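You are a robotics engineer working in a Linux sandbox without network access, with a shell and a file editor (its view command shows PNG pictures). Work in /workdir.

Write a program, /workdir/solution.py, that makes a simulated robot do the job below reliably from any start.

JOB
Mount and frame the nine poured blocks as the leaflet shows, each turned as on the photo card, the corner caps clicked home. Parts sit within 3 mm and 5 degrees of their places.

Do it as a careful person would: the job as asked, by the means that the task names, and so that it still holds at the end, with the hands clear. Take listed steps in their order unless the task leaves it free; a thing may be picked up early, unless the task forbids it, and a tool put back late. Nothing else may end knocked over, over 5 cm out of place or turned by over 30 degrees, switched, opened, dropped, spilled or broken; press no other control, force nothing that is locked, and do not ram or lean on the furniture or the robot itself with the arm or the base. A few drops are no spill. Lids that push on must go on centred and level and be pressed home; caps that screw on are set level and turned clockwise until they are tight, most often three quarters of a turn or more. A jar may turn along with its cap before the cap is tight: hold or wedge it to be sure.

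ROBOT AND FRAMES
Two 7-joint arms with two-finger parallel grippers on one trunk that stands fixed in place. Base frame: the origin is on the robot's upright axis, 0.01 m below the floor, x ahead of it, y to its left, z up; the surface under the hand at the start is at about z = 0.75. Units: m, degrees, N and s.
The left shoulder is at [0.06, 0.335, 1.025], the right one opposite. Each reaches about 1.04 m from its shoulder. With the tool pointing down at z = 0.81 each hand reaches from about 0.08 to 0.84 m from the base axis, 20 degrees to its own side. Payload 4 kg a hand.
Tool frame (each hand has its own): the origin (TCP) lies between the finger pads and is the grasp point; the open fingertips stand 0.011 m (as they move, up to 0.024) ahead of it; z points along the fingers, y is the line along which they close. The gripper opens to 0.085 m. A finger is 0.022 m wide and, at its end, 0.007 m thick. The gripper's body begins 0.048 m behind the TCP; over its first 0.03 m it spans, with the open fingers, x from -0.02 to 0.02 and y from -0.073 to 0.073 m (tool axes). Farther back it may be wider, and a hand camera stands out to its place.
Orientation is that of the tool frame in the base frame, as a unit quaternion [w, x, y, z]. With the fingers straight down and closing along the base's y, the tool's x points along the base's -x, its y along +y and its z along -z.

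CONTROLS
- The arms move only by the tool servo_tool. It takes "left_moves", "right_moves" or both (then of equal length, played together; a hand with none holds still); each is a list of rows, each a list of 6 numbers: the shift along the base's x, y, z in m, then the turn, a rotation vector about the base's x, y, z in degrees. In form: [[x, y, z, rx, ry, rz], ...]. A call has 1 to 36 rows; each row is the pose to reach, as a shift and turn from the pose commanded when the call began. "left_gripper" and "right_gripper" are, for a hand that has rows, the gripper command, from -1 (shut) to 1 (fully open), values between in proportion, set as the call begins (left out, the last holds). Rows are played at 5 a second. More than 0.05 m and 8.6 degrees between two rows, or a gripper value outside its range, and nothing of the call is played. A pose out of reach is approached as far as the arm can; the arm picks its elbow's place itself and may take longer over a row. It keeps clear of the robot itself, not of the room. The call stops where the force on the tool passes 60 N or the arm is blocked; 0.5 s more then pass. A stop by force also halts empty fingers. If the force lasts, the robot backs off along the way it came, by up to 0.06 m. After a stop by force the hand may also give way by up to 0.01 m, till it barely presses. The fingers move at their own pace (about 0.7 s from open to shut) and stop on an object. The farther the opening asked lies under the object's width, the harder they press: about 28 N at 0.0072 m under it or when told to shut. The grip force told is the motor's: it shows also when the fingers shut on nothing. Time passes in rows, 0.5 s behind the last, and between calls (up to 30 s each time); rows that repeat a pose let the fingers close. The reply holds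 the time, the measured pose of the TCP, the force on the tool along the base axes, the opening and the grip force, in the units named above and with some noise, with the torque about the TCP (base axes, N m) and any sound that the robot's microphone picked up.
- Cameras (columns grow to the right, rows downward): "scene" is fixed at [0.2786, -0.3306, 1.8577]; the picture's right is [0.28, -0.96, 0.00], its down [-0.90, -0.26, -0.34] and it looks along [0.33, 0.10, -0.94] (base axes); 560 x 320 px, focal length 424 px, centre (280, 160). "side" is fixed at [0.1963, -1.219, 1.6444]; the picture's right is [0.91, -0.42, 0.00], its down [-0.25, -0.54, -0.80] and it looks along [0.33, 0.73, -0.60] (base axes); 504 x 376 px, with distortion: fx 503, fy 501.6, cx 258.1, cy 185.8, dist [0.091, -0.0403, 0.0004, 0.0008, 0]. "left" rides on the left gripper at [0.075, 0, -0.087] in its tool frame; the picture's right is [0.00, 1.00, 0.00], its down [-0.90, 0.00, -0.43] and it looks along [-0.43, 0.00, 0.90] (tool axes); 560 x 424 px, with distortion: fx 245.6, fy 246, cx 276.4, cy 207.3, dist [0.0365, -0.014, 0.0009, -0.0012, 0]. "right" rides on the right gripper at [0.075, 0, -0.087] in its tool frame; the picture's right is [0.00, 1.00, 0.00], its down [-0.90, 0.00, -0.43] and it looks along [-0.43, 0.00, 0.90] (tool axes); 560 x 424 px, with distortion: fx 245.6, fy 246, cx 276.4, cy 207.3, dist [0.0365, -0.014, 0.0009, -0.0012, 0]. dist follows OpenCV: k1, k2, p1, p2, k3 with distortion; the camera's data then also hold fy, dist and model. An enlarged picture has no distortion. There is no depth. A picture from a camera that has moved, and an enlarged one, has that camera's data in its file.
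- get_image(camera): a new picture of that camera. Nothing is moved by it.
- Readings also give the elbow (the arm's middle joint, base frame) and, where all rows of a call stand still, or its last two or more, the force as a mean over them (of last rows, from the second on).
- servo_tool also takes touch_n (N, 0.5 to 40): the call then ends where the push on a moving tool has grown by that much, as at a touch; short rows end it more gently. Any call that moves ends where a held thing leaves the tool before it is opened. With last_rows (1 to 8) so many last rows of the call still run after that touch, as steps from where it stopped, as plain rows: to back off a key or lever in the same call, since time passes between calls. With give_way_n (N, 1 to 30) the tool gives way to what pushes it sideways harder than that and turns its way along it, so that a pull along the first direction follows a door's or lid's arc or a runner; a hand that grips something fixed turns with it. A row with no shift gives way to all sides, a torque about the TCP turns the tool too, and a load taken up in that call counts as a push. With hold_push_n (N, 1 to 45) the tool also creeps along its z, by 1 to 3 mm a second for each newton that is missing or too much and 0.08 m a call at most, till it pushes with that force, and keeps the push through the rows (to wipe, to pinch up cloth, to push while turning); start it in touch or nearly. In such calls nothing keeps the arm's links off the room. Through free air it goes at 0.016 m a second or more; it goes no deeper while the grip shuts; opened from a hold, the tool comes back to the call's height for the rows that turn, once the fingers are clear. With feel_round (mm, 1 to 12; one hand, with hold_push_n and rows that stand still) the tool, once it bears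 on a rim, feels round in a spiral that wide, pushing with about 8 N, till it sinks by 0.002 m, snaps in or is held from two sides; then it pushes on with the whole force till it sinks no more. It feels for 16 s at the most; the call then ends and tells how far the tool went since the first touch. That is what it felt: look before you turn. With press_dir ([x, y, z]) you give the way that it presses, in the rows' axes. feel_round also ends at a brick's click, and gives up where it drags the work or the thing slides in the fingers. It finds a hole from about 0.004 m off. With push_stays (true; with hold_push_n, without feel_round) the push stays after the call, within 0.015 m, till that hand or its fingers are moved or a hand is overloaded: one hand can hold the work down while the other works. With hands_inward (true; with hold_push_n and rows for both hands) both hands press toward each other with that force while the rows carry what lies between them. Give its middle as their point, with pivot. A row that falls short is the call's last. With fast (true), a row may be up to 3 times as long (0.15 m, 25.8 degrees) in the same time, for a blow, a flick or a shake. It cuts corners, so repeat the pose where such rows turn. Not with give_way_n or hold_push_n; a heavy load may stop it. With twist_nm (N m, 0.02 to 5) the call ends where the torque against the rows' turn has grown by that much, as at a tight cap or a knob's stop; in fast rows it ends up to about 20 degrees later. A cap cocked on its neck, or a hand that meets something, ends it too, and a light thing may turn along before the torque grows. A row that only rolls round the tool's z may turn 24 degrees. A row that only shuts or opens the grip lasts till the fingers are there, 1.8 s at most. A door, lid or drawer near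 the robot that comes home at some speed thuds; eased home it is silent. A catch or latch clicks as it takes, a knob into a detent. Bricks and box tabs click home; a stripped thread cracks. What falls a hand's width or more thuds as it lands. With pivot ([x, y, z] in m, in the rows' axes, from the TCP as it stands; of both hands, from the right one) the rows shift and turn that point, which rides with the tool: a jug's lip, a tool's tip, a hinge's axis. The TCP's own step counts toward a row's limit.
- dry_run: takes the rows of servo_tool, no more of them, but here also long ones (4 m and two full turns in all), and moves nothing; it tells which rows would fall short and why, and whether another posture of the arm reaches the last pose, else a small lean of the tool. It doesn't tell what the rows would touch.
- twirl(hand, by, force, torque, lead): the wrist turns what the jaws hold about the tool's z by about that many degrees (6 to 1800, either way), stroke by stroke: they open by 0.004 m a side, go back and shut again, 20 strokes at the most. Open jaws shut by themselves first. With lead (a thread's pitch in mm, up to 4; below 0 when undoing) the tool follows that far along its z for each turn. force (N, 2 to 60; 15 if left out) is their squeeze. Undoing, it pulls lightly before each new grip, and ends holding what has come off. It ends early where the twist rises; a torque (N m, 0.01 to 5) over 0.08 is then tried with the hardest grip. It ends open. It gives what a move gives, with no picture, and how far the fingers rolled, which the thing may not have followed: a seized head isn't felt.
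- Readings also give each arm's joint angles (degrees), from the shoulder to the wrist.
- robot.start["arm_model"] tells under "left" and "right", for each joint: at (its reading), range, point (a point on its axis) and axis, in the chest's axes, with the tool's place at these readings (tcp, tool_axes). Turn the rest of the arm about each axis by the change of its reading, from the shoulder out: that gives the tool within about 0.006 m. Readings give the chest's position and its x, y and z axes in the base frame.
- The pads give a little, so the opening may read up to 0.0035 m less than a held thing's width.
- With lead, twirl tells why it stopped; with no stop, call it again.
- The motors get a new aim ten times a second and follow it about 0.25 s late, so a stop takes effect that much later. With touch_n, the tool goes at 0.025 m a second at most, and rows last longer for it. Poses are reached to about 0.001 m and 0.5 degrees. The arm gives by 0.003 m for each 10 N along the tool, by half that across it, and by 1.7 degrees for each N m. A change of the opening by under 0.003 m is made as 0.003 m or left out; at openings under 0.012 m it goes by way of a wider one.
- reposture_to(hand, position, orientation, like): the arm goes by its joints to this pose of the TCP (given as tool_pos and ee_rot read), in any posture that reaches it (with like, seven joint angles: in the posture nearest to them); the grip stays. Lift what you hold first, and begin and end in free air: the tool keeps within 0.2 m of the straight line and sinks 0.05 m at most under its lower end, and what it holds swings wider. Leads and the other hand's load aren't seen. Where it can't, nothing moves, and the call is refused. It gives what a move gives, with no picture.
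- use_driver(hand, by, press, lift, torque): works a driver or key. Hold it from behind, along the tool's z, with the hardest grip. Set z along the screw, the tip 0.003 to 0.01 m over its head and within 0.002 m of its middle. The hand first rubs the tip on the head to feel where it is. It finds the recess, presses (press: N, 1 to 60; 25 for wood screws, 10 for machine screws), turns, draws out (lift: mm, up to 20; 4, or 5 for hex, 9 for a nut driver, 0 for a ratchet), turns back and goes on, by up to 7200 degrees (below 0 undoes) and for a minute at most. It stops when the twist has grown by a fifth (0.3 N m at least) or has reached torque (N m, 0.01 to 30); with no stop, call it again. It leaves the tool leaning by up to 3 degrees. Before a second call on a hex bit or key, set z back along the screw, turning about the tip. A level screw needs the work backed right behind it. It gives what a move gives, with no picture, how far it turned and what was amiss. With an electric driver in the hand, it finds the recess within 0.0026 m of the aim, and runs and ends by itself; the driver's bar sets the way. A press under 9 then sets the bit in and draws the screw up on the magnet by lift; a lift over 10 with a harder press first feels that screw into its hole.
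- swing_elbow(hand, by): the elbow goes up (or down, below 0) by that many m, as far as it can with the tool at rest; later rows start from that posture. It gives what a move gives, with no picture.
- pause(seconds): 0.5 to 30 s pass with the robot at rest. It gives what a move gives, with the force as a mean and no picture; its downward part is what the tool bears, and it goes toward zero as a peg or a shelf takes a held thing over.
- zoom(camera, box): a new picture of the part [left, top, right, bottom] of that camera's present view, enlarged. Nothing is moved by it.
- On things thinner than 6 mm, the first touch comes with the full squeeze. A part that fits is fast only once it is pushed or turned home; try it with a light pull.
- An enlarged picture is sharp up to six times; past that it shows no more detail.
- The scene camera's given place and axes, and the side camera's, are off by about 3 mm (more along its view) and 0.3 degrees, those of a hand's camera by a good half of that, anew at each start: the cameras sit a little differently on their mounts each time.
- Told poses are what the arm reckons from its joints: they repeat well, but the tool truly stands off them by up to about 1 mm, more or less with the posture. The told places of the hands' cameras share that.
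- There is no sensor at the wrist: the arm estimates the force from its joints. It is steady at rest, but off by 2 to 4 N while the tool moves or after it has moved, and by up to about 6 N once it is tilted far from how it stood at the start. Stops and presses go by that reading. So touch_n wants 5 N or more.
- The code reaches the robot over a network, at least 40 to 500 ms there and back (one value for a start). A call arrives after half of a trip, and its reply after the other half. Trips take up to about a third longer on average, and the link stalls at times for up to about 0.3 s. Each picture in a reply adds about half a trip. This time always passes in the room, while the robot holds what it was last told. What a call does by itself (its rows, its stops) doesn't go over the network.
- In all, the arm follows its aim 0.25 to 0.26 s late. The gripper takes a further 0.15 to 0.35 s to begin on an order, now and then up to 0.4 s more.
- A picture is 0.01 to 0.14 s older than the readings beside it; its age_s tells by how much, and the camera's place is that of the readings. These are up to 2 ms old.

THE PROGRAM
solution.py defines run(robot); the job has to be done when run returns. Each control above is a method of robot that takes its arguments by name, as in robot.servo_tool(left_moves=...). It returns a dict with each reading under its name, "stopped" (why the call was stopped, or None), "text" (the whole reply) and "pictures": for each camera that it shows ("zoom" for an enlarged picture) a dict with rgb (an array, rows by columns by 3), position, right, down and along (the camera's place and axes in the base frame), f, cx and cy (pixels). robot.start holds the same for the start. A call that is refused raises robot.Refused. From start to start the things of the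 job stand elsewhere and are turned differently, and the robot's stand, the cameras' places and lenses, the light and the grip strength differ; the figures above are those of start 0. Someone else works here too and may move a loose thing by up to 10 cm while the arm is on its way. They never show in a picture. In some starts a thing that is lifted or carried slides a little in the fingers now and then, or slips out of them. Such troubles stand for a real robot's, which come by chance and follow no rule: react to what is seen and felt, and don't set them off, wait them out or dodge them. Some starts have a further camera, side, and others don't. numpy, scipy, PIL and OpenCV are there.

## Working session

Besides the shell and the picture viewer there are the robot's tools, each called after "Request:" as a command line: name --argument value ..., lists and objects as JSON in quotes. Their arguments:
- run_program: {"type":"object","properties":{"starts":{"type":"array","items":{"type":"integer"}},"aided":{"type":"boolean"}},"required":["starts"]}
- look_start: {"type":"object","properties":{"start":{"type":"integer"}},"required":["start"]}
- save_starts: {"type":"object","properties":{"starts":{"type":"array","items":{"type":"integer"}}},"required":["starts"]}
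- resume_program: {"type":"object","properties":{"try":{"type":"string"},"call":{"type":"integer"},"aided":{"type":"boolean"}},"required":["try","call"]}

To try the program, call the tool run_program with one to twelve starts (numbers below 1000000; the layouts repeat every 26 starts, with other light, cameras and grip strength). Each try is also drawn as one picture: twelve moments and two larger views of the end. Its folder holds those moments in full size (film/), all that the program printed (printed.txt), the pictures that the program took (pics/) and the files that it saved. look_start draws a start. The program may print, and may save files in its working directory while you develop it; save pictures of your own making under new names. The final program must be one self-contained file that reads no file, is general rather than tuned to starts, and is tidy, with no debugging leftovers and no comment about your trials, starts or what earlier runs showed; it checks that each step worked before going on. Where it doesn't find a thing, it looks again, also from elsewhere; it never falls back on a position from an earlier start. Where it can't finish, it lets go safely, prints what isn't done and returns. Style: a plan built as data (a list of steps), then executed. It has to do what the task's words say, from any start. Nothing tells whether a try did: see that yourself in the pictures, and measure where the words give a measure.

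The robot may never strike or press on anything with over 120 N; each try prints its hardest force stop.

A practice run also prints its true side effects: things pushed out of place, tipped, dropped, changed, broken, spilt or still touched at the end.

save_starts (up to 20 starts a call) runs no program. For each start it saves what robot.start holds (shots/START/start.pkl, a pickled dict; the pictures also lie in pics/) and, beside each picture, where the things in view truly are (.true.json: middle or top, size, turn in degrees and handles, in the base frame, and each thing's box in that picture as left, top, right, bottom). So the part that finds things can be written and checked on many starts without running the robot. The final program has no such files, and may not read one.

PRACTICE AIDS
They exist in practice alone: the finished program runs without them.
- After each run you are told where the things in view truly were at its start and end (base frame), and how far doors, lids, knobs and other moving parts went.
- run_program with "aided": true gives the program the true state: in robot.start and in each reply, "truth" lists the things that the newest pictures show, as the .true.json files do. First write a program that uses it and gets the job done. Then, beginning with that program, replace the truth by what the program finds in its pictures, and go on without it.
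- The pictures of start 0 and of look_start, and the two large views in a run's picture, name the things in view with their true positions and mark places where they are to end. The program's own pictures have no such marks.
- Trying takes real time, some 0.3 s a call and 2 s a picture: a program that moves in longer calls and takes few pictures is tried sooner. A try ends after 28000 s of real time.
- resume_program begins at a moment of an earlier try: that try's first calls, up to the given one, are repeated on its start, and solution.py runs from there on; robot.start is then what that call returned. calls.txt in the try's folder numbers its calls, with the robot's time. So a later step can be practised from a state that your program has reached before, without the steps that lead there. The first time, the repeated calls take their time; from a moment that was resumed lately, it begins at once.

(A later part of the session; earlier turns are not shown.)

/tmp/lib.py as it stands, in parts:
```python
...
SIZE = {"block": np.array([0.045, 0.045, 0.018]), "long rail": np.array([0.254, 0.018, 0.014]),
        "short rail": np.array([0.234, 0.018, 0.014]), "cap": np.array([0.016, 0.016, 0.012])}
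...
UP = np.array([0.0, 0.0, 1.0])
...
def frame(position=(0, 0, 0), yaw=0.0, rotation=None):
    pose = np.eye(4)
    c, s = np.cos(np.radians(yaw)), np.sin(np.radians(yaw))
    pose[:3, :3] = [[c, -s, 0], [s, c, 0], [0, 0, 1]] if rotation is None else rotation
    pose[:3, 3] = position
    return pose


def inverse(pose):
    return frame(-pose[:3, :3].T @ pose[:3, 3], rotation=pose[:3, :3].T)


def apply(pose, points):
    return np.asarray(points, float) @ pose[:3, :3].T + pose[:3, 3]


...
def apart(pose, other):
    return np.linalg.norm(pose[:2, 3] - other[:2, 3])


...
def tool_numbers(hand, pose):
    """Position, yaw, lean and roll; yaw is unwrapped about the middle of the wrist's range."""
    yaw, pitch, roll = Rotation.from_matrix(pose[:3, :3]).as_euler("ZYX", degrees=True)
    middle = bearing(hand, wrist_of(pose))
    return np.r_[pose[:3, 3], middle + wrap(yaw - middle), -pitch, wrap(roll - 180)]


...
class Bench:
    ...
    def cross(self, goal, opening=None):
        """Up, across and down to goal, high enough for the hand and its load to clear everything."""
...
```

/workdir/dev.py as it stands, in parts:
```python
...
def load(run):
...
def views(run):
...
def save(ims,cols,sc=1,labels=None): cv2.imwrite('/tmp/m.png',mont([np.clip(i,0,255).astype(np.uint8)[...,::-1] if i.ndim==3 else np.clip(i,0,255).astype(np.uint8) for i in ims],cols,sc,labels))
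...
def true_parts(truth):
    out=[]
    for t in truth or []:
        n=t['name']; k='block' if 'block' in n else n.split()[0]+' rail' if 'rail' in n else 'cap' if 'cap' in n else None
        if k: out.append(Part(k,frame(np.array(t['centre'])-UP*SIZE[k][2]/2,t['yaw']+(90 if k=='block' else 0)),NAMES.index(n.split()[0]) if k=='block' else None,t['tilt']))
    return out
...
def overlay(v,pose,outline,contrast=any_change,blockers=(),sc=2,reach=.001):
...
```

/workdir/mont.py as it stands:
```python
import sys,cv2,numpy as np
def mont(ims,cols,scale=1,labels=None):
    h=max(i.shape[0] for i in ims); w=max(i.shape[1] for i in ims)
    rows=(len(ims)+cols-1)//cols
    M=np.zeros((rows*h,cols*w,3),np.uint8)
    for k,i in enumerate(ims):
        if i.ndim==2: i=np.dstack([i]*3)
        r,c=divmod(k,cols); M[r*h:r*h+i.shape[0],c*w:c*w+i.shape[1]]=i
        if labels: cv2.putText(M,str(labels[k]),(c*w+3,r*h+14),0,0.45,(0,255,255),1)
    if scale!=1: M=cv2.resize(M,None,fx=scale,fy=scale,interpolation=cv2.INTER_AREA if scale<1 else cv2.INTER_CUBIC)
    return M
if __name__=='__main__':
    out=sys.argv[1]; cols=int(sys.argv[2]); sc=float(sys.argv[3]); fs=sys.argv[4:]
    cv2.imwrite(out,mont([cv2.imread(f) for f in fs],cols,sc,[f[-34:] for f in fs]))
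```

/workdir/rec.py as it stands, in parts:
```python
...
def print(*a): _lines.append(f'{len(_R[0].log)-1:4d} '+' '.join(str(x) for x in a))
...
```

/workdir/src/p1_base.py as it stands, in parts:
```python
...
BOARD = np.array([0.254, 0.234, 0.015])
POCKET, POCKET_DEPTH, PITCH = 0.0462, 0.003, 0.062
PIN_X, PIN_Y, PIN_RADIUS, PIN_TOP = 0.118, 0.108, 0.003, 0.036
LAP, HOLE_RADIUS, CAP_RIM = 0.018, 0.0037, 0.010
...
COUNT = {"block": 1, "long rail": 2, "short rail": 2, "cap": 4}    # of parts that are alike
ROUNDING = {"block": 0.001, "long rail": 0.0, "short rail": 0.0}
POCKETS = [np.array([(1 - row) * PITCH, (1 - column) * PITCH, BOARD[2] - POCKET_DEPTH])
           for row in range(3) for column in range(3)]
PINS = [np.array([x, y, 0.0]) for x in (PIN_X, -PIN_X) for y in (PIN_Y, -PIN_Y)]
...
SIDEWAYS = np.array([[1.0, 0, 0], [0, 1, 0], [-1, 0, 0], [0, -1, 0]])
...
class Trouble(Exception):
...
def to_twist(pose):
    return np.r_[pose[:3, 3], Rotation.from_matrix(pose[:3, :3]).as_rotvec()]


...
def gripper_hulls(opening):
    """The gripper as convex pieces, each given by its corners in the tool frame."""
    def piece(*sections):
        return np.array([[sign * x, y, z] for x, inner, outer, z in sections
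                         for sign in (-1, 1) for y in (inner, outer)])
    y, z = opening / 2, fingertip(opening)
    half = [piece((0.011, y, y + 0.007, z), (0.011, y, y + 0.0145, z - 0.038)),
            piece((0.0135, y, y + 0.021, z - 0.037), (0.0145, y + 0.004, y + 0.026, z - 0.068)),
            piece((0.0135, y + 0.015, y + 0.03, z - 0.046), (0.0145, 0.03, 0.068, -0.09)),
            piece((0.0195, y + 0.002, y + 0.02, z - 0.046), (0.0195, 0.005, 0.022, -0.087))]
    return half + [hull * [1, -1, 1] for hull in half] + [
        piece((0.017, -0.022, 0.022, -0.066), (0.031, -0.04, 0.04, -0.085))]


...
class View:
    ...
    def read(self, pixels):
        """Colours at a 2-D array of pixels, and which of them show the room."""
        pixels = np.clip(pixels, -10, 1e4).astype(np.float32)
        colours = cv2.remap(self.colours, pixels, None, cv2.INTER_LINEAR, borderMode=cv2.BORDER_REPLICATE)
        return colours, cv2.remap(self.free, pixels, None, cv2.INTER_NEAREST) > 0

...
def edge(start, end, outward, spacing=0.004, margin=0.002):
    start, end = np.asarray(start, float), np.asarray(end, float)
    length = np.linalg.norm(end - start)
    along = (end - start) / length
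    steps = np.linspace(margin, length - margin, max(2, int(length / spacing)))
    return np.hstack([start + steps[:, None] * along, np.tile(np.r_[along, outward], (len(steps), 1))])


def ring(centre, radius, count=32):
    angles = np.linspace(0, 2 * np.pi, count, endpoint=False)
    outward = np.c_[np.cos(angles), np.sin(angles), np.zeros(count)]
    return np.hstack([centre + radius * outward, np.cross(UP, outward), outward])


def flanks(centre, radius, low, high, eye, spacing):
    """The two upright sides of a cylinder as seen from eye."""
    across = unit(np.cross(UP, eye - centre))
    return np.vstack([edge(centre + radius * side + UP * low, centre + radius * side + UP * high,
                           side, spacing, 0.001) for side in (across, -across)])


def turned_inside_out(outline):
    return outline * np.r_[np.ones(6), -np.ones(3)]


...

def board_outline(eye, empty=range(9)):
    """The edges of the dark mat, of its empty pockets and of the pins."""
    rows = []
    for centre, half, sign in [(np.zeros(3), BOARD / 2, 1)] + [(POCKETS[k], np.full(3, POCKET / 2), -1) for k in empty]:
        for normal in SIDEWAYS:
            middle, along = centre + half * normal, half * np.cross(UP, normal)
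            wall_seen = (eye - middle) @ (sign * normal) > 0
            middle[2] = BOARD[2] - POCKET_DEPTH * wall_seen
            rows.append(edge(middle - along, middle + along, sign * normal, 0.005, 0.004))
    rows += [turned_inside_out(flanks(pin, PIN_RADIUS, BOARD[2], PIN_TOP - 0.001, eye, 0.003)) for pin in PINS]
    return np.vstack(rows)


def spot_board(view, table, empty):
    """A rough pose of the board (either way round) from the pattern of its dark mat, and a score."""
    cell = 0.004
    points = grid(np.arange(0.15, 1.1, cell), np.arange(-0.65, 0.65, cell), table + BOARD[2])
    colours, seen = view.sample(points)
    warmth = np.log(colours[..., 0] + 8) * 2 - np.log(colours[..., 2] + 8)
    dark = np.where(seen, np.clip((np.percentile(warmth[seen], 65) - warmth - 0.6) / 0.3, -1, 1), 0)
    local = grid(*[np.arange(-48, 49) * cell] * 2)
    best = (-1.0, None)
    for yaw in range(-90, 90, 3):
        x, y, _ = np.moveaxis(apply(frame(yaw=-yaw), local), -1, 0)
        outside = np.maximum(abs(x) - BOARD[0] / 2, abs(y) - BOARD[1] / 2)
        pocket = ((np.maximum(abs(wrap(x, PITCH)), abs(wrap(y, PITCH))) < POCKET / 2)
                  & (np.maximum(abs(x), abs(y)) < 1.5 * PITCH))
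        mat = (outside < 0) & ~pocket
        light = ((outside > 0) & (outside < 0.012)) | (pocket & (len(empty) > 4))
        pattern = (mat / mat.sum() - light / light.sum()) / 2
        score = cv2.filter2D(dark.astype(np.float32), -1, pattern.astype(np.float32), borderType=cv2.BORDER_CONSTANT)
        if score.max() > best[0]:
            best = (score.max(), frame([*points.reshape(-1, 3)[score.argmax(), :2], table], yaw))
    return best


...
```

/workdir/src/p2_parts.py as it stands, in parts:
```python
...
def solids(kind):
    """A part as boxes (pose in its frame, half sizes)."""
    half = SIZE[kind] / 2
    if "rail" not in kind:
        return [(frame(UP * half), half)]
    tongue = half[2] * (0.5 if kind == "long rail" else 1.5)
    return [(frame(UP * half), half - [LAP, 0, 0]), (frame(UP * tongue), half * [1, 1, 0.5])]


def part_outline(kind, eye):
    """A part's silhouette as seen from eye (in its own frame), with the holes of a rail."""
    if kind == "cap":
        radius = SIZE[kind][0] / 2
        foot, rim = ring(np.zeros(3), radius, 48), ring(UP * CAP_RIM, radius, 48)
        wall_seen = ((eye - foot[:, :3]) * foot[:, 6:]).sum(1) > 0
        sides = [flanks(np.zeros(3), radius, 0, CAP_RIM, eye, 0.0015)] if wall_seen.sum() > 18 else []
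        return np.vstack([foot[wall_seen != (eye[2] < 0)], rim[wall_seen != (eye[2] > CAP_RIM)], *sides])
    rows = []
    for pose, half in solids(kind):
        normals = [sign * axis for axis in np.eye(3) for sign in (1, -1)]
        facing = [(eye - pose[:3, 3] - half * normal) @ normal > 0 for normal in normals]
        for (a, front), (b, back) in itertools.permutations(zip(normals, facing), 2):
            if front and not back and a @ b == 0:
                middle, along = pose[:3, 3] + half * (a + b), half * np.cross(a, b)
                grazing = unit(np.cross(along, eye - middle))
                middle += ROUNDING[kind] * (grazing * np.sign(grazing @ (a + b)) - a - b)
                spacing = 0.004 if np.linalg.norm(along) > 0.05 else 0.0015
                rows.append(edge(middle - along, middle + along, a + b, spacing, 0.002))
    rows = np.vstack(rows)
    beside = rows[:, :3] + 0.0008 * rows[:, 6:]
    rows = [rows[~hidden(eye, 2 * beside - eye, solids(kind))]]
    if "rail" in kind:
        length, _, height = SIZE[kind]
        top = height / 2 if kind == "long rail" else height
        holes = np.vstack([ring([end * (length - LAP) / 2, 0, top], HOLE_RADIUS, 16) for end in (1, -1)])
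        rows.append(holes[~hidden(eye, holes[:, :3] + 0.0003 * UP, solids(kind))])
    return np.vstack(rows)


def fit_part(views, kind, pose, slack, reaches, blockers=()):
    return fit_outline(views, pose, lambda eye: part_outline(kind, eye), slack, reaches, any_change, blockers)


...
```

View /tmp/m.png

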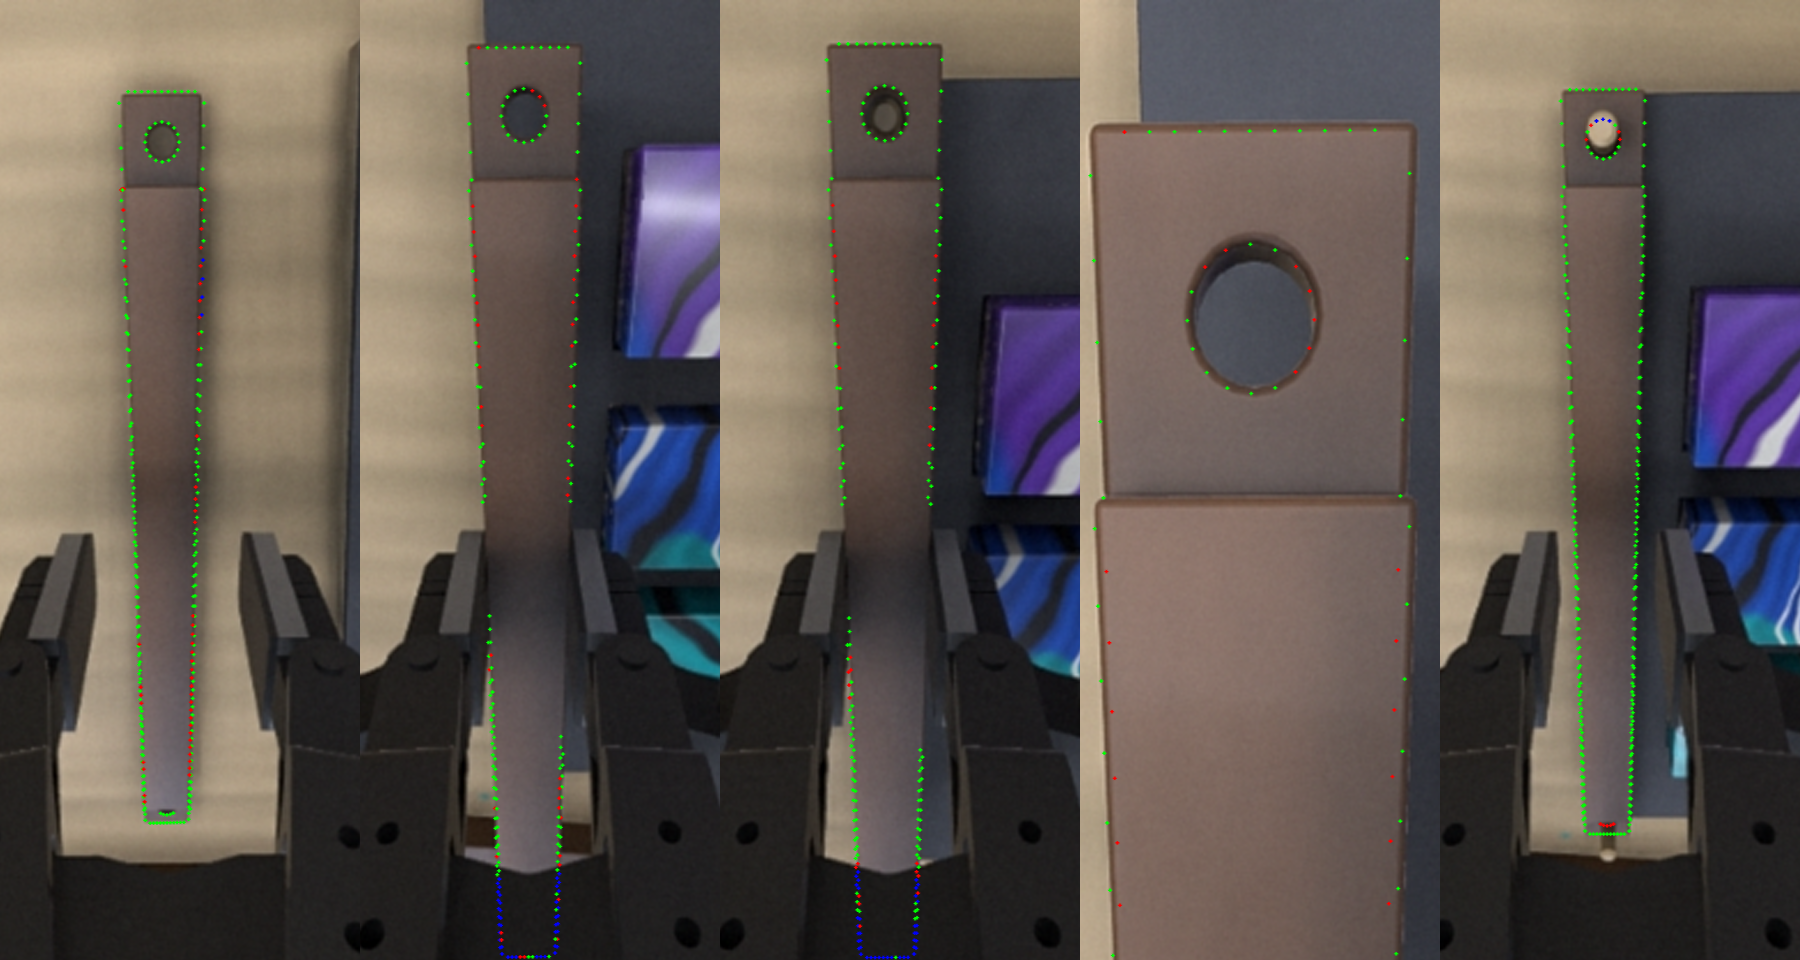

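```bash
cd /workdir && cat > slides.py <<'E'
from dev import *
import sys
def pose(o,h):
    w,x,y,z=o[h+'_ee_rot']; return frame(o[h+'_tool_pos'],rotation=Rotation.from_quat([x,y,z,w]).as_matrix())
for run in sys.argv[1:]:
  log=pickle.load(open(run+'/rec.pkl','rb')); prev=None; carries=0
  for i,(n,a,o) in enumerate(log):
    if isinstance(o,str) or n!='servo_tool': continue
    h='right' if 'right_moves' in a else 'left'; T=pose(o,h)
    ps=true_parts(o['truth']); 
    holding=o[h+'_grip_force']>8 and o[h+'_width']>0.008
    if prev and o['stopped'] and 'left the tool' in o['stopped']:
        p=min([p for p in ps if p.kind==prev[0]],key=lambda p:apart(p.pose,T))
        print(run[5:],i,'SLIP',prev[0],'after',round(o['time_s']-t0,1),'s; lies',((p.pose-T)[:3,3]*1000).round(),'tilt',p.quality)
    if not holding: prev=None; continue
    p=min(ps,key=lambda p:np.linalg.norm((p.pose-T)[:3,3]))
    if apart(p.pose,T)>.05: continue
    cur=(p.kind,apply(inverse(T),p.pose[:3,3]+UP*SIZE[p.kind][2]/2),p.quality,o[h+'_width'])
    if prev is None: t0=o['time_s']; carries+=1
    elif np.linalg.norm(cur[1]-prev[1])>.0018 or abs(cur[2]-prev[2])>1: print(run[5:],i,'slide',p.kind,'after',round(o['time_s']-t0,1),((cur[1]-prev[1])*1000).round(1),'tilt',prev[2],cur[2],'lean',round(tool_numbers(h,T)[4]),'touch' if 'touch_n' in a else '')
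    prev=cur
  print(run,'carries',carries)
E
python3 slides.py runs/008* runs/009* runs/010*
```

```text
008_start9 70 slide block after 9.7 [ 0.6 -0.5  1.1] tilt 0 2 lean -2 
008_start9 77 slide block after 19.8 [ 0.2 -0.6 -0.3] tilt 2 4 lean 4 touch
008_start9 87 slide block after 33.6 [ 0.2 -0.3  0.2] tilt 4 2 lean -2 touch
008_start9 106 slide block after 7.3 [-0.3 -0.4 -0. ] tilt 0 6 lean 5 
008_start9 117 slide block after 23.5 [-0.8 -0.2  0.5] tilt 6 1 lean -1 touch
008_start9 132 slide block after 3.4 [ 0.  -0.1 -0.5] tilt 0 5 lean 0 
008_start9 136 slide block after 5.5 [ 0.5 -0.3  0.8] tilt 5 1 lean 4 
008_start9 162 slide block after 6.5 [0.7 0.1 0.3] tilt 0 6 lean 5 
008_start9 167 slide block after 13.9 [-0.7  0.   0.6] tilt 5 2 lean 2 touch
008_start9 177 slide block after 27.6 [ 0.5 -0.3  0. ] tilt 3 1 lean -1 touch
008_start9 215 slide block after 18.9 [-0.3  0.3  0.4] tilt 0 2 lean 3 touch
008_start9 290 slide block after 9.2 [1.3 0.1 5.4] tilt 0 3 lean -5 
runs/008_start9 carries 14
009_start9 69 SLIP block after 9.7 s; lies [ -0. -18. -54.] tilt 9
runs/009_start9 carries 1
010_start7 83 SLIP block after 1.9 s; lies [ -3.   0. -59.] tilt 0
010_start7 128 SLIP block after 5.4 s; lies [  6. -25. -59.] tilt 0
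010_start7 168 SLIP block after 5.3 s; lies [-35.  29. -67.] tilt 0
010_start7 178 slide block after 9.7 [-2.   0.3 -0.2] tilt 22 3 lean 20 
010_start7 199 slide block after 4.0 [ 0.9 -0.5 -0.8] tilt 1 3 lean -14 
010_start7 205 slide block after 20.9 [ 2.  -0.6 -0.2] tilt 2 15 lean -36 touch
010_start7 215 slide block after 9.7 [ 2.  -0.7  0.4] tilt 0 0 lean -5 
010_start7 250 SLIP block after 6.2 s; lies [  8. -21. -54.] tilt 0
010_start7 325 slide long rail after 12.7 [ 0.6 -0.1 -0.6] tilt 0 25 lean 25 
010_start7 327 slide long rail after 18.6 [-0.8  0.1  0.9] tilt 25 20 lean 20 
010_start7 329 slide long rail after 26.3 [0.8 0.6 1.4] tilt 20 1 lean 0 
010_start7 333 slide long rail after 33.7 [0.  0.6 0.4] tilt 1 27 lean 25 
010_start7 335 slide long rail after 39.6 [-0.2  0.  -0.3] tilt 27 22 lean 20 
010_start7 337 slide long rail after 47.3 [0.4 0.1 0.7] tilt 22 2 lean 0 
010_start7 341 slide long rail after 54.9 [-0.2 -0.1 -0. ] tilt 2 26 lean 25 
010_start7 343 slide long rail after 60.9 [-0.6  0.6  1.5] tilt 26 23 lean 20 
010_start7 345 slide long rail after 66.8 [0.7 0.1 0.1] tilt 23 3 lean 0 
010_start7 348 slide long rail after 72.8 [-0.2  0.5 -1.6] tilt 2 0 lean 0 touch
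010_start7 361 slide long rail after 12.2 [0.  0.2 0. ] tilt 0 25 lean 25 
010_start7 363 slide long rail after 18.2 [ 0.4 -0.5 -0.2] tilt 25 20 lean 20 
010_start7 365 slide long rail after 25.8 [ 0.5  0.4 -0.3] tilt 20 0 lean 0 
010_start7 369 slide long rail after 33.3 [-0.3 -0.4 -0. ] tilt 0 25 lean 25 
010_start7 371 slide long rail after 39.3 [ 1.2  0.7 -0.3] tilt 25 20 lean 20 
010_start7 373 slide long rail after 46.9 [-1.  -0.1  0.1] tilt 20 0 lean 0 
010_start7 377 slide long rail after 54.5 [-0.3 -0.6  0.4] tilt 0 25 lean 25 
010_start7 379 slide long rail after 60.4 [ 1.   0.3 -0.4] tilt 25 20 lean 20 
010_start7 381 slide long rail after 68.1 [-0.1 -0.3  0.5] tilt 20 0 lean 0 
010_start7 397 slide long rail after 11.8 [-0.6  0.1  0.2] tilt 0 25 lean 25 
010_start7 399 slide long rail after 17.7 [ 0.3  0.2 -0.9] tilt 25 20 lean 20 
010_start7 401 slide long rail after 25.3 [0.  0.5 0.5] tilt 20 0 lean 0 
010_start7 405 slide long rail after 32.8 [-1.1 -0.8  0.3] tilt 0 25 lean 25 
010_start7 407 slide long rail after 38.7 [0.8 0.4 0.3] tilt 25 20 lean 20 
010_start7 409 slide long rail after 46.5 [ 0.4 -0.5  0. ] tilt 20 0 lean 0 
010_start7 413 slide long rail after 54.0 [-0.5  0.3  0.4] tilt 0 25 lean 25 
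010_start7 415 slide long rail after 59.9 [-0.  -0.4  0.1] tilt 25 20 lean 20 
010_start7 417 slide long rail after 67.7 [ 0.3  0.2 -0.2] tilt 20 0 lean 0 
010_start7 433 slide long rail after 11.8 [-0.7  0.   0.1] tilt 0 25 lean 25 
010_start7 435 slide long rail after 17.9 [0.3 0.2 0.6] tilt 25 20 lean 20 
010_start7 437 slide long rail after 25.5 [ 0.9 -0.1 -0.7] tilt 20 0 lean 0 
010_start7 441 slide long rail after 33.0 [ 0.4 -0.2 -0.3] tilt 0 25 lean 25 
010_start7 443 slide long rail after 39.0 [ 0.3  0.6 -0.2] tilt 25 20 lean 20 
010_start7 445 slide long rail after 46.6 [-0.2 -0.4 -0. ] tilt 20 0 lean 0 
010_start7 449 slide long rail after 54.1 [-0.4  0.6 -0.6] tilt 0 25 lean 25 
010_start7 451 slide long rail after 60.0 [ 0.5 -0.1  0.7] tilt 25 20 lean 20 
010_start7 453 slide long rail after 67.8 [-0.2  0.1 -1. ] tilt 20 0 lean 0 
010_start7 469 slide long rail after 11.7 [0.4 1.  0.2] tilt 0 25 lean 25 
010_start7 471 slide long rail after 17.7 [-0.3 -0.8 -1. ] tilt 25 20 lean 20 
010_start7 473 slide long rail after 25.3 [ 0.5 -0.2  0.9] tilt 20 0 lean 0 
010_start7 477 slide long rail after 32.9 [-0.5  0.1  0.1] tilt 0 25 lean 25 
010_start7 479 slide long rail after 38.9 [ 0.3  0.2 -0.5] tilt 25 20 lean 20 
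010_start7 481 slide long rail after 46.6 [-0.2  0.5  0.4] tilt 20 0 lean 0 
010_start7 485 slide long rail after 54.0 [ 0.   0.1 -0.3] tilt 0 25 lean 25 
010_start7 487 slide long rail after 59.9 [ 0.1 -0.4  0.6] tilt 25 20 lean 20 
010_start7 489 slide long rail after 67.6 [-0.6  0.8  0.2] tilt 20 0 lean 0 
010_start7 505 slide long rail after 11.8 [0.1 0.1 0.4] tilt 0 25 lean 25 
010_start7 507 slide long rail after 17.7 [-0.  -0.1  0.1] tilt 25 20 lean 20 
010_start7 509 slide long rail after 25.3 [-0.1  0.  -0.4] tilt 20 0 lean 0 
010_start7 513 slide long rail after 32.7 [-0.8  0.5  0.2] tilt 0 25 lean 25 
010_start7 515 slide long rail after 38.6 [ 0.7  0.4 -0.1] tilt 25 20 lean 20 
010_start7 517 slide long rail after 46.3 [-0.4 -0.9  4. ] tilt 20 4 lean 0 
010_start7 521 slide long rail after 54.1 [-0.8 -0.4 -0.2] tilt 4 29 lean 25 
010_start7 523 slide long rail after 60.0 [ 0.1 -0.1 -0.2] tilt 29 25 lean 20 
010_start7 525 slide long rail after 67.7 [ 0.7 -0.1 -0.2] tilt 25 5 lean 0 
010_start7 527 slide long rail after 70.4 [-0.2 -0.4 -0.4] tilt 5 2 lean -1 touch
010_start7 528 slide long rail after 73.6 [-0.8  0.4 -1.6] tilt 2 0 lean -1 touch
010_start7 543 slide long rail after 11.8 [-0.5  1.   0.2] tilt 0 25 lean 25 
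010_start7 545 slide long rail after 17.7 [-0.3 -0.8  0. ] tilt 25 20 lean 20 
010_start7 547 slide long rail after 25.4 [-0.1 -0.2 -0.3] tilt 20 0 lean 0 
010_start7 551 slide long rail after 32.7 [ 0.1  0.6 -0.3] tilt 0 24 lean 25 
010_start7 553 slide long rail after 38.6 [-0.4 -0.2  0. ] tilt 24 20 lean 20 
010_start7 555 slide long rail after 46.2 [-0.  -0.2 -0.3] tilt 20 1 lean 0 
010_start7 559 slide long rail after 53.5 [ 0.2 -0.2  2.8] tilt 1 27 lean 25 
010_start7 561 slide long rail after 59.4 [-0.1 -0.5 -0.5] tilt 27 22 lean 20 
010_start7 563 slide long rail after 67.2 [-0.3  0.1  0.7] tilt 22 3 lean 0 
010_start7 566 slide long rail after 73.4 [ 0.   0.1 -1.7] tilt 2 0 lean 0 touch
010_start7 579 slide long rail after 11.7 [-1.3 -0.7  3.1] tilt 0 27 lean 25 
010_start7 581 slide long rail after 17.6 [ 0.2  0.1 -0.7] tilt 27 22 lean 20 
010_start7 583 slide long rail after 25.2 [-0.6 -0.1  0.2] tilt 22 3 lean 0 
010_start7 587 slide long rail after 32.8 [-0.  -0.3 -0.3] tilt 3 27 lean 25 
010_start7 589 slide long rail after 38.8 [-0.3 -0.2  0.5] tilt 27 23 lean 20 
010_start7 591 slide long rail after 46.5 [ 0.6 -0.1 -0.2] tilt 23 3 lean 0 
010_start7 595 slide long rail after 54.0 [ 0.1 -0.5 -0.5] tilt 3 27 lean 25 
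010_start7 597 slide long rail after 60.0 [-0.2  0.5 -0.2] tilt 27 23 lean 20 
010_start7 599 slide long rail after 67.8 [0.2 0.2 0.1] tilt 23 3 lean 0 
010_start7 602 slide long rail after 73.8 [-0.7 -0.2 -0.8] tilt 2 0 lean -1 touch
010_start7 615 slide long rail after 11.6 [-0.3 -0.2 -0.7] tilt 0 25 lean 25 
010_start7 617 slide long rail after 17.5 [-0.4  0.2  0.2] tilt 25 21 lean 20 
010_start7 619 slide long rail after 25.2 [ 0.1 -0.5  0.1] tilt 21 0 lean 0 
010_start7 623 slide long rail after 32.6 [-0.3 -0.   1.4] tilt 0 27 lean 25 
010_start7 625 slide long rail after 38.7 [ 0.2  0.9 -0.9] tilt 27 22 lean 20 
010_start7 627 slide long rail after 46.3 [ 0.4 -0.1  0.5] tilt 22 1 lean 0 
010_start7 631 slide long rail after 53.8 [-0.4  0.3  0.5] tilt 1 27 lean 25 
010_start7 633 slide long rail after 59.8 [ 1.  -0.7 -0.6] tilt 27 22 lean 20 
010_start7 635 slide long rail after 67.5 [-0.9  0.3  0.5] tilt 22 1 lean 0 
010_start7 651 slide long rail after 11.6 [-0.6 -0.1  0.1] tilt 0 25 lean 25 
010_start7 653 slide long rail after 17.6 [-0.1  0.2  0.1] tilt 25 20 lean 20 
010_start7 655 slide long rail after 25.3 [ 0.1 -0.  -0.1] tilt 20 0 lean 0 
010_start7 659 slide long rail after 32.8 [-0.5  0.2 -0.3] tilt 0 25 lean 25 
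010_start7 661 slide long rail after 38.8 [0.4 0.6 0.6] tilt 25 20 lean 20 
010_start7 663 slide long rail after 46.4 [ 0.4 -0.  -0.2] tilt 20 0 lean 0 
010_start7 690 slide long rail after 15.3 [-0.4  0.4  0. ] tilt 0 25 lean 25 
010_start7 692 slide long rail after 21.7 [-0.4 -0.1 -0.3] tilt 25 20 lean 20 
010_start7 694 slide long rail after 28.9 [ 1.4 -0.  -0.4] tilt 20 0 lean 0 
010_start7 698 slide long rail after 36.5 [-0.6 -0.2  0.2] tilt 0 25 lean 25 
010_start7 700 slide long rail after 43.1 [-1.3  0.4 -0.7] tilt 25 20 lean 20 
010_start7 702 slide long rail after 50.4 [2.2 0.2 0.3] tilt 20 0 lean 0 
010_start7 706 slide long rail after 58.0 [ 0.1 -0.1  0.4] tilt 0 25 lean 25 
010_start7 708 slide long rail after 64.4 [-1.3  0.3 -0.1] tilt 25 20 lean 20 
010_start7 710 slide long rail after 72.1 [ 1.5  0.1 -0.7] tilt 20 0 lean 0 
010_start7 712 slide long rail after 74.8 [-0.5  0.1  0.1] tilt 0 2 lean 3 touch
010_start7 713 slide long rail after 77.9 [-0.4  0.1 -1.6] tilt 2 0 lean 3 touch
010_start7 728 slide long rail after 12.1 [-0.9 -0.8 -0.1] tilt 0 25 lean 25 
010_start7 730 slide long rail after 18.4 [-0.3  0.3  0.4] tilt 25 20 lean 20 
010_start7 732 slide long rail after 25.7 [ 1.2  0.1 -0.4] tilt 20 0 lean 0 
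010_start7 736 slide long rail after 33.1 [ 0.2 -0.2  0.2] tilt 0 25 lean 25 
010_start7 738 slide long rail after 39.5 [-0.7  0.6 -0.4] tilt 25 20 lean 20 
010_start7 740 slide long rail after 46.7 [ 0.8 -0.5 -0.4] tilt 20 0 lean 0 
010_start7 744 slide long rail after 54.4 [ 0.2 -0.2  0.8] tilt 0 25 lean 25 
010_start7 746 slide long rail after 60.7 [-0.7  0.4 -0.1] tilt 25 20 lean 20 
010_start7 748 slide long rail after 68.5 [ 0.5 -0.8 -0.4] tilt 20 0 lean 0 
010_start7 750 slide long rail after 71.0 [ 0.2  0.7 -0.4] tilt 0 6 lean -7 touch
010_start7 751 slide long rail after 75.3 [-0.5 -0.1  2.7] tilt 6 1 lean -6 touch
010_start7 766 slide long rail after 12.1 [ 0.2 -0.3 -0.8] tilt 0 24 lean 25 
010_start7 768 slide long rail after 18.5 [-1.1  0.4  0.5] tilt 24 20 lean 20 
010_start7 770 slide long rail after 25.7 [ 1.3  0.  -0.2] tilt 20 0 lean 0 
010_start7 774 slide long rail after 33.3 [ 0.  -0.6 -0.7] tilt 0 25 lean 25 
010_start7 776 slide long rail after 39.6 [-0.9  0.8  0.8] tilt 25 20 lean 20 
010_start7 778 slide long rail after 46.8 [ 1.5  0.3 -1.1] tilt 20 0 lean 0 
010_start7 782 slide long rail after 54.6 [-1.  -0.4  0.3] tilt 0 25 lean 25 
010_start7 784 slide long rail after 60.9 [0.3 0.2 0. ] tilt 25 20 lean 20 
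010_start7 786 slide long rail after 68.7 [-0.8 -0.1  0.8] tilt 20 1 lean 0 
runs/010_start7 carries 30
010_start9 163 slide block after 8.8 [ 0.2 -0.2  6.2] tilt 0 2 lean 0 
010_start9 245 slide long rail after 9.2 [-1.2  0.2  2.4] tilt 0 17 lean 25 
010_start9 247 slide long rail after 14.4 [ 1.3 -0.3 -0.5] tilt 17 12 lean 20 
010_start9 249 slide long rail after 20.6 [-0.9 -0.1  0.4] tilt 12 2 lean 10 
010_start9 252 slide long rail after 25.4 [ 0.2  0.2 -0.3] tilt 2 17 lean 25 
010_start9 254 slide long rail after 30.6 [0.6 0.  0.1] tilt 17 12 lean 20 
010_start9 256 slide long rail after 36.9 [-0.7  0.3  0.4] tilt 12 2 lean 10 
010_start9 259 slide long rail after 41.8 [-0.1 -0.6  0.3] tilt 2 17 lean 25 
010_start9 261 slide long rail after 46.9 [ 0.9  0.6 -0.3] tilt 17 12 lean 20 
010_start9 263 slide long rail after 51.9 [-0.5 -0.4 -0.1] tilt 12 2 lean 10 
010_start9 266 slide long rail after 56.6 [ 0.8 -0.4 -0.8] tilt 2 0 lean 10 touch
010_start9 280 slide long rail after 13.4 [-0.1 -0.9  0.1] tilt 0 20 lean 25 
010_start9 282 slide long rail after 18.9 [0.1 0.3 0.3] tilt 20 15 lean 20 
010_start9 284 slide long rail after 25.4 [0.2 0.7 2.3] tilt 15 2 lean 5 
010_start9 288 slide long rail after 31.4 [ 0.  -0.7  1. ] tilt 3 22 lean 25 
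010_start9 290 slide long rail after 36.9 [-0.3 -0.2 -0.5] tilt 22 18 lean 20 
010_start9 292 slide long rail after 43.4 [0.9 0.6 0.3] tilt 18 2 lean 5 
010_start9 296 slide long rail after 49.3 [-0.   0.4 -0.3] tilt 2 22 lean 25 
010_start9 298 slide long rail after 54.8 [-0.2 -0.9  0.2] tilt 22 18 lean 20 
010_start9 300 slide long rail after 61.6 [ 0.3  1.  -0.2] tilt 18 2 lean 5 
010_start9 303 slide long rail after 66.5 [-0.1  0.4 -1.5] tilt 2 0 lean 5 touch
010_start9 316 slide long rail after 11.7 [-0.4  0.2  0. ] tilt 0 20 lean 25 
010_start9 318 slide long rail after 17.2 [ 0.3 -0.5 -0.9] tilt 20 16 lean 20 
010_start9 320 slide long rail after 23.9 [-0.6  0.4  0.5] tilt 16 0 lean 5 
010_start9 324 slide long rail after 29.8 [-0.6  0.2 -0.2] tilt 0 20 lean 25 
010_start9 326 slide long rail after 35.3 [ 0.2 -0.5  0. ] tilt 20 15 lean 20 
010_start9 328 slide long rail after 41.8 [ 0.   0.7 -0.3] tilt 15 0 lean 5 
010_start9 332 slide long rail after 47.7 [-0.3  0.3  0.4] tilt 0 20 lean 25 
010_start9 334 slide long rail after 53.2 [0.8 0.  0.4] tilt 20 15 lean 20 
010_start9 336 slide long rail after 60.0 [-0.1 -0.  -0.3] tilt 15 0 lean 5 
010_start9 354 slide long rail after 11.7 [ 0.2 -0.3 -0.3] tilt 0 20 lean 25 
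010_start9 356 slide long rail after 17.3 [-0.6 -0.1 -0.3] tilt 20 15 lean 20 
010_start9 358 slide long rail after 23.8 [0.4 0.7 0.6] tilt 15 0 lean 5 
010_start9 362 slide long rail after 29.6 [-0.5 -0.2  0.5] tilt 0 20 lean 25 
010_start9 364 slide long rail after 35.2 [-0.7 -0.1  0.1] tilt 20 15 lean 20 
010_start9 366 slide long rail after 41.7 [1.  0.3 0.2] tilt 15 0 lean 5 
010_start9 370 slide long rail after 47.6 [-0.3  0.4  0.4] tilt 0 20 lean 25 
010_start9 372 slide long rail after 53.1 [ 0.1 -1.   0.5] tilt 20 15 lean 20 
010_start9 374 slide long rail after 60.0 [ 0.2  0.2 -0.5] tilt 15 0 lean 5 
010_start9 390 slide long rail after 11.6 [0.4 0.  0. ] tilt 0 20 lean 25 
010_start9 392 slide long rail after 17.2 [-0.9  0.  -0.6] tilt 20 15 lean 20 
010_start9 394 slide long rail after 23.7 [ 0.4 -0.3  0.1] tilt 15 0 lean 5 
010_start9 398 slide long rail after 29.8 [-1.  -0.1 -0.2] tilt 0 20 lean 25 
010_start9 400 slide long rail after 35.4 [ 0.8 -0.5  0.6] tilt 20 15 lean 20 
010_start9 402 slide long rail after 41.8 [-0.2  0.3 -0.5] tilt 15 0 lean 5 
010_start9 406 slide long rail after 47.8 [-0.1  0.2 -0.2] tilt 0 20 lean 25 
010_start9 408 slide long rail after 53.3 [-0.5 -0.3 -0.1] tilt 20 15 lean 20 
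010_start9 410 slide long rail after 60.1 [-0.3 -0.2  0. ] tilt 15 0 lean 5 
010_start9 426 slide long rail after 11.6 [-0.2  0.1 -0.6] tilt 0 20 lean 25 
010_start9 428 slide long rail after 17.2 [-0.4 -0.3  0.2] tilt 20 15 lean 20 
010_start9 430 slide long rail after 23.6 [0.8 0.5 0.5] tilt 15 0 lean 5 
010_start9 434 slide long rail after 29.5 [-0.5  0.1  2.5] tilt 0 22 lean 25 
010_start9 436 slide long rail after 35.1 [-1.4 -0.4  4.1] tilt 22 21 lean 20 
010_start9 438 slide long rail after 41.5 [0.2 0.2 0.2] tilt 21 6 lean 5 
010_start9 442 slide long rail after 47.5 [-0.6  0.2  0.3] tilt 6 26 lean 25 
010_start9 444 slide long rail after 53.1 [ 0.6 -0.1  0.2] tilt 26 21 lean 20 
010_start9 446 slide long rail after 59.9 [-0.3 -0.4  1.7] tilt 21 5 lean 5 
010_start9 448 slide long rail after 61.5 [ 0.3  0.7 -0.3] tilt 5 1 lean 1 touch
010_start9 464 slide long rail after 11.6 [-0.4 -0.9 -0.5] tilt 0 20 lean 25 
010_start9 466 slide long rail after 17.2 [-0.4  0.1  0.5] tilt 20 15 lean 20 
010_start9 468 slide long rail after 23.7 [ 0.   0.7 -0. ] tilt 15 0 lean 5 
010_start9 472 slide long rail after 29.5 [-0.1 -0.8 -0. ] tilt 0 20 lean 25 
010_start9 474 slide long rail after 35.1 [-1.1 -0.2  0.7] tilt 20 16 lean 20 
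010_start9 476 slide long rail after 41.5 [ 0.5  0.4 -0.2] tilt 16 1 lean 5 
010_start9 480 slide long rail after 47.4 [0.1 0.  0.4] tilt 1 21 lean 25 
010_start9 482 slide long rail after 53.0 [-0.1  0.1 -0.7] tilt 21 16 lean 20 
010_start9 484 slide long rail after 59.8 [ 0.7 -0.1  0.1] tilt 16 1 lean 5 
010_start9 496 slide long rail after 5.8 [0.4 0.2 3.3] tilt 0 3 lean 5 
010_start9 500 slide long rail after 11.7 [-0.2 -0.2 -0.1] tilt 3 23 lean 25 
010_start9 502 slide long rail after 17.3 [-0.1 -0.3 -0.7] tilt 23 18 lean 20 
010_start9 504 slide long rail after 23.8 [0.5 0.3 0.1] tilt 18 3 lean 5 
010_start9 508 slide long rail after 29.7 [ 1.   0.6 -0.2] tilt 3 23 lean 25 
010_start9 510 slide long rail after 35.2 [-0.6  0.1  0.1] tilt 23 18 lean 20 
010_start9 512 slide long rail after 41.7 [-0.4  0.3 -0.3] tilt 18 3 lean 5 
010_start9 516 slide long rail after 47.6 [0.1 0.1 0.8] tilt 3 23 lean 25 
010_start9 518 slide long rail after 53.2 [-0.7 -0.7 -0.2] tilt 23 18 lean 20 
010_start9 520 slide long rail after 59.9 [0.2 0.3 0.4] tilt 18 3 lean 5 
010_start9 523 slide long rail after 64.8 [ 0.5  0.6 -1.9] tilt 2 0 lean 5 touch
010_start9 536 slide long rail after 11.7 [-0.1 -0.1 -0.5] tilt 0 20 lean 25 
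010_start9 538 slide long rail after 17.2 [-1.  -0.   0.7] tilt 20 15 lean 20 
010_start9 540 slide long rail after 23.7 [0.1 0.7 2.5] tilt 15 3 lean 5 
010_start9 544 slide long rail after 29.7 [-0.1 -0.6 -0.2] tilt 3 22 lean 25 
010_start9 546 slide long rail after 35.3 [ 0.4 -0.   0.3] tilt 22 18 lean 20 
010_start9 548 slide long rail after 41.7 [-0.8 -0.1 -0.4] tilt 18 2 lean 5 
010_start9 552 slide long rail after 47.5 [ 0.6 -0.  -0.1] tilt 2 22 lean 25 
010_start9 554 slide long rail after 53.1 [-0.2  0.4 -0.1] tilt 22 18 lean 20 
010_start9 556 slide long rail after 59.8 [ 0.2 -0.3 -0.8] tilt 18 3 lean 5 
010_start9 559 slide long rail after 64.7 [ 0.3  0.4 -1.3] tilt 2 0 lean 5 touch
010_start9 574 slide long rail after 11.6 [-0.1  0.7 -1. ] tilt 0 20 lean 25 
010_start9 576 slide long rail after 17.2 [ 0.4 -0.4  0.7] tilt 20 15 lean 20 
010_start9 578 slide long rail after 23.6 [-0.   0.2 -0.5] tilt 15 0 lean 5 
010_start9 582 slide long rail after 29.5 [ 0.7  0.3 -0.2] tilt 0 20 lean 25 
010_start9 584 slide long rail after 35.0 [-0.4  0.1 -0.5] tilt 20 15 lean 20 
010_start9 586 slide long rail after 41.3 [-0.5 -0.2  2. ] tilt 15 2 lean 5 
010_start9 590 slide long rail after 47.3 [-1.   0.  -0.3] tilt 2 22 lean 25 
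010_start9 592 slide long rail after 52.9 [ 0.3 -0.3 -0.8] tilt 22 17 lean 20 
010_start9 594 slide long rail after 59.6 [0.4 0.1 0.7] tilt 17 2 lean 5 
010_start9 597 slide long rail after 64.7 [-0.3 -0.3 -1.1] tilt 2 0 lean 5 touch
runs/010_start9 carries 19
```

```bash
cd /workdir && python3 - <<'E'
p='src/p1_base.py'; s=open(p).read()
s=s.replace('"long rail": 0.0, "short rail": 0.0}','"long rail": 0.0005, "short rail": 0.0005}')
s=s.replace("piece((0.0195, y + 0.002, y + 0.02, z - 0.046), (0.0195, 0.005, 0.022, -0.087))]","piece((0.0195, y + 0.001, y + 0.02, z - 0.046), (0.0195, 0.004, 0.022, -0.087))]")
s=s.replace("piece((0.017, -0.022, 0.022, -0.066), (0.031, -0.04, 0.04, -0.085))]","piece((0.018, -0.022, 0.022, -0.064), (0.031, -0.04, 0.04, -0.085))]")
a=s.index('def board_outline('); b=s.index('def spot_board(')
s=s[:a]+'''def pin_outline(eye, pin):
    """The sides and the far rim of a pin, which is light on a dark ground."""
    rim = ring(pin + UP * (PIN_TOP - 0.001), PIN_RADIUS, 24)
    far = ((eye - rim[:, :3]) * rim[:, 6:]).sum(1) < 0
    return turned_inside_out(np.vstack([rim[far], flanks(pin, PIN_RADIUS, BOARD[2], PIN_TOP - 0.001, eye, 0.002)]))


def board_outline(eye, empty=range(9), rails=()):
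    """The edges of the dark mat, of its empty pockets and of the pins; rails are the places of mounted ones."""
    rows = [pin_outline(eye, pin) for pin in PINS]
    for centre, half, sign in [(np.zeros(3), BOARD / 2, 1)] + [(POCKETS[k], np.full(3, POCKET / 2), -1) for k in empty]:
        for normal in SIDEWAYS:
            middle, along = centre + half * normal, half * np.cross(UP, normal)
            if (eye - middle) @ (sign * normal) > 0:
                middle[2] = BOARD[2] - POCKET_DEPTH
            else:
                middle[2] = BOARD[2] + SIZE["long rail"][2] * any(sign > 0 and rail @ normal > 0.1 for rail in rails)
            rows.append(edge(middle - along, middle + along, sign * normal, 0.005 if sign < 0 else 0.003, 0.004))
    return np.vstack(rows)


'''+s[b:]
open(p,'w').write(s)

p='src/p2_parts.py'; s=open(p).read()
s=s.replace('''    return [(frame(UP * half), half - [LAP, 0, 0]), (frame(UP * tongue), half * [1, 1, 0.5])]
''','''    return [(frame(UP * half), half - [LAP, 0, 0])] + [
        (frame([end * (half[0] - LAP / 2), 0, tongue]), np.array([LAP, LAP, half[2]]) / 2) for end in (1, -1)]
''')
s=s.replace("spacing = 0.004 if np.linalg.norm(along) > 0.05 else 0.0015","spacing = 0.003 if np.linalg.norm(along) > 0.05 else 0.0015")
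open(p,'w').write(s)
E
cat > t3.py <<'E'
from dev import *
V={v.call:v for v in views('runs/010_start7')}
ims=[]
for c in (642,666,678):
    v=V[c]; p=min([p for p in true_parts(v.truth) if p.kind=='long rail'],key=lambda p:apart(p.pose,v.tool))
    f=fit_part([v],p.kind,p.pose,[.004,.004,.004,1,1,3],(0.004,.002,.001,.0008))
    print(c,round(f.share,2),f.count,(to_twist(inverse(p.pose)@f.pose)*1000).round(1))
    im=overlay(v,f.pose,lambda e:part_outline(p.kind,e),sc=2)
    cs=cv2.findContours(cv2.resize(1-v.free,None,fx=2,fy=2),cv2.RETR_LIST,cv2.CHAIN_APPROX_NONE)[0]; cv2.drawContours(im,cs,-1,(255,255,0),1); ims.append(im[:,330:800])
v=V[12]; im=cv2.resize(v.rgb,None,fx=2,fy=2);cs=cv2.findContours(cv2.resize(1-v.free,None,fx=2,fy=2),cv2.RETR_LIST,cv2.CHAIN_APPROX_NONE)[0]; cv2.drawContours(im,cs,-1,(255,255,0),1); ims.append(im[:,330:800])
save(ims,4,0.8)
E
python3 t3.py
```

```text
642 0.9 231 [ -1.5  -1.5   4.1   2.  -38.7   3.1]
666 0.72 139 [-1.7 -1.  -0.8  4.   4.7  3.6]
678 0.95 229 [-1.1 -1.5 -0.2  2.6 -3.4  1.7]
```

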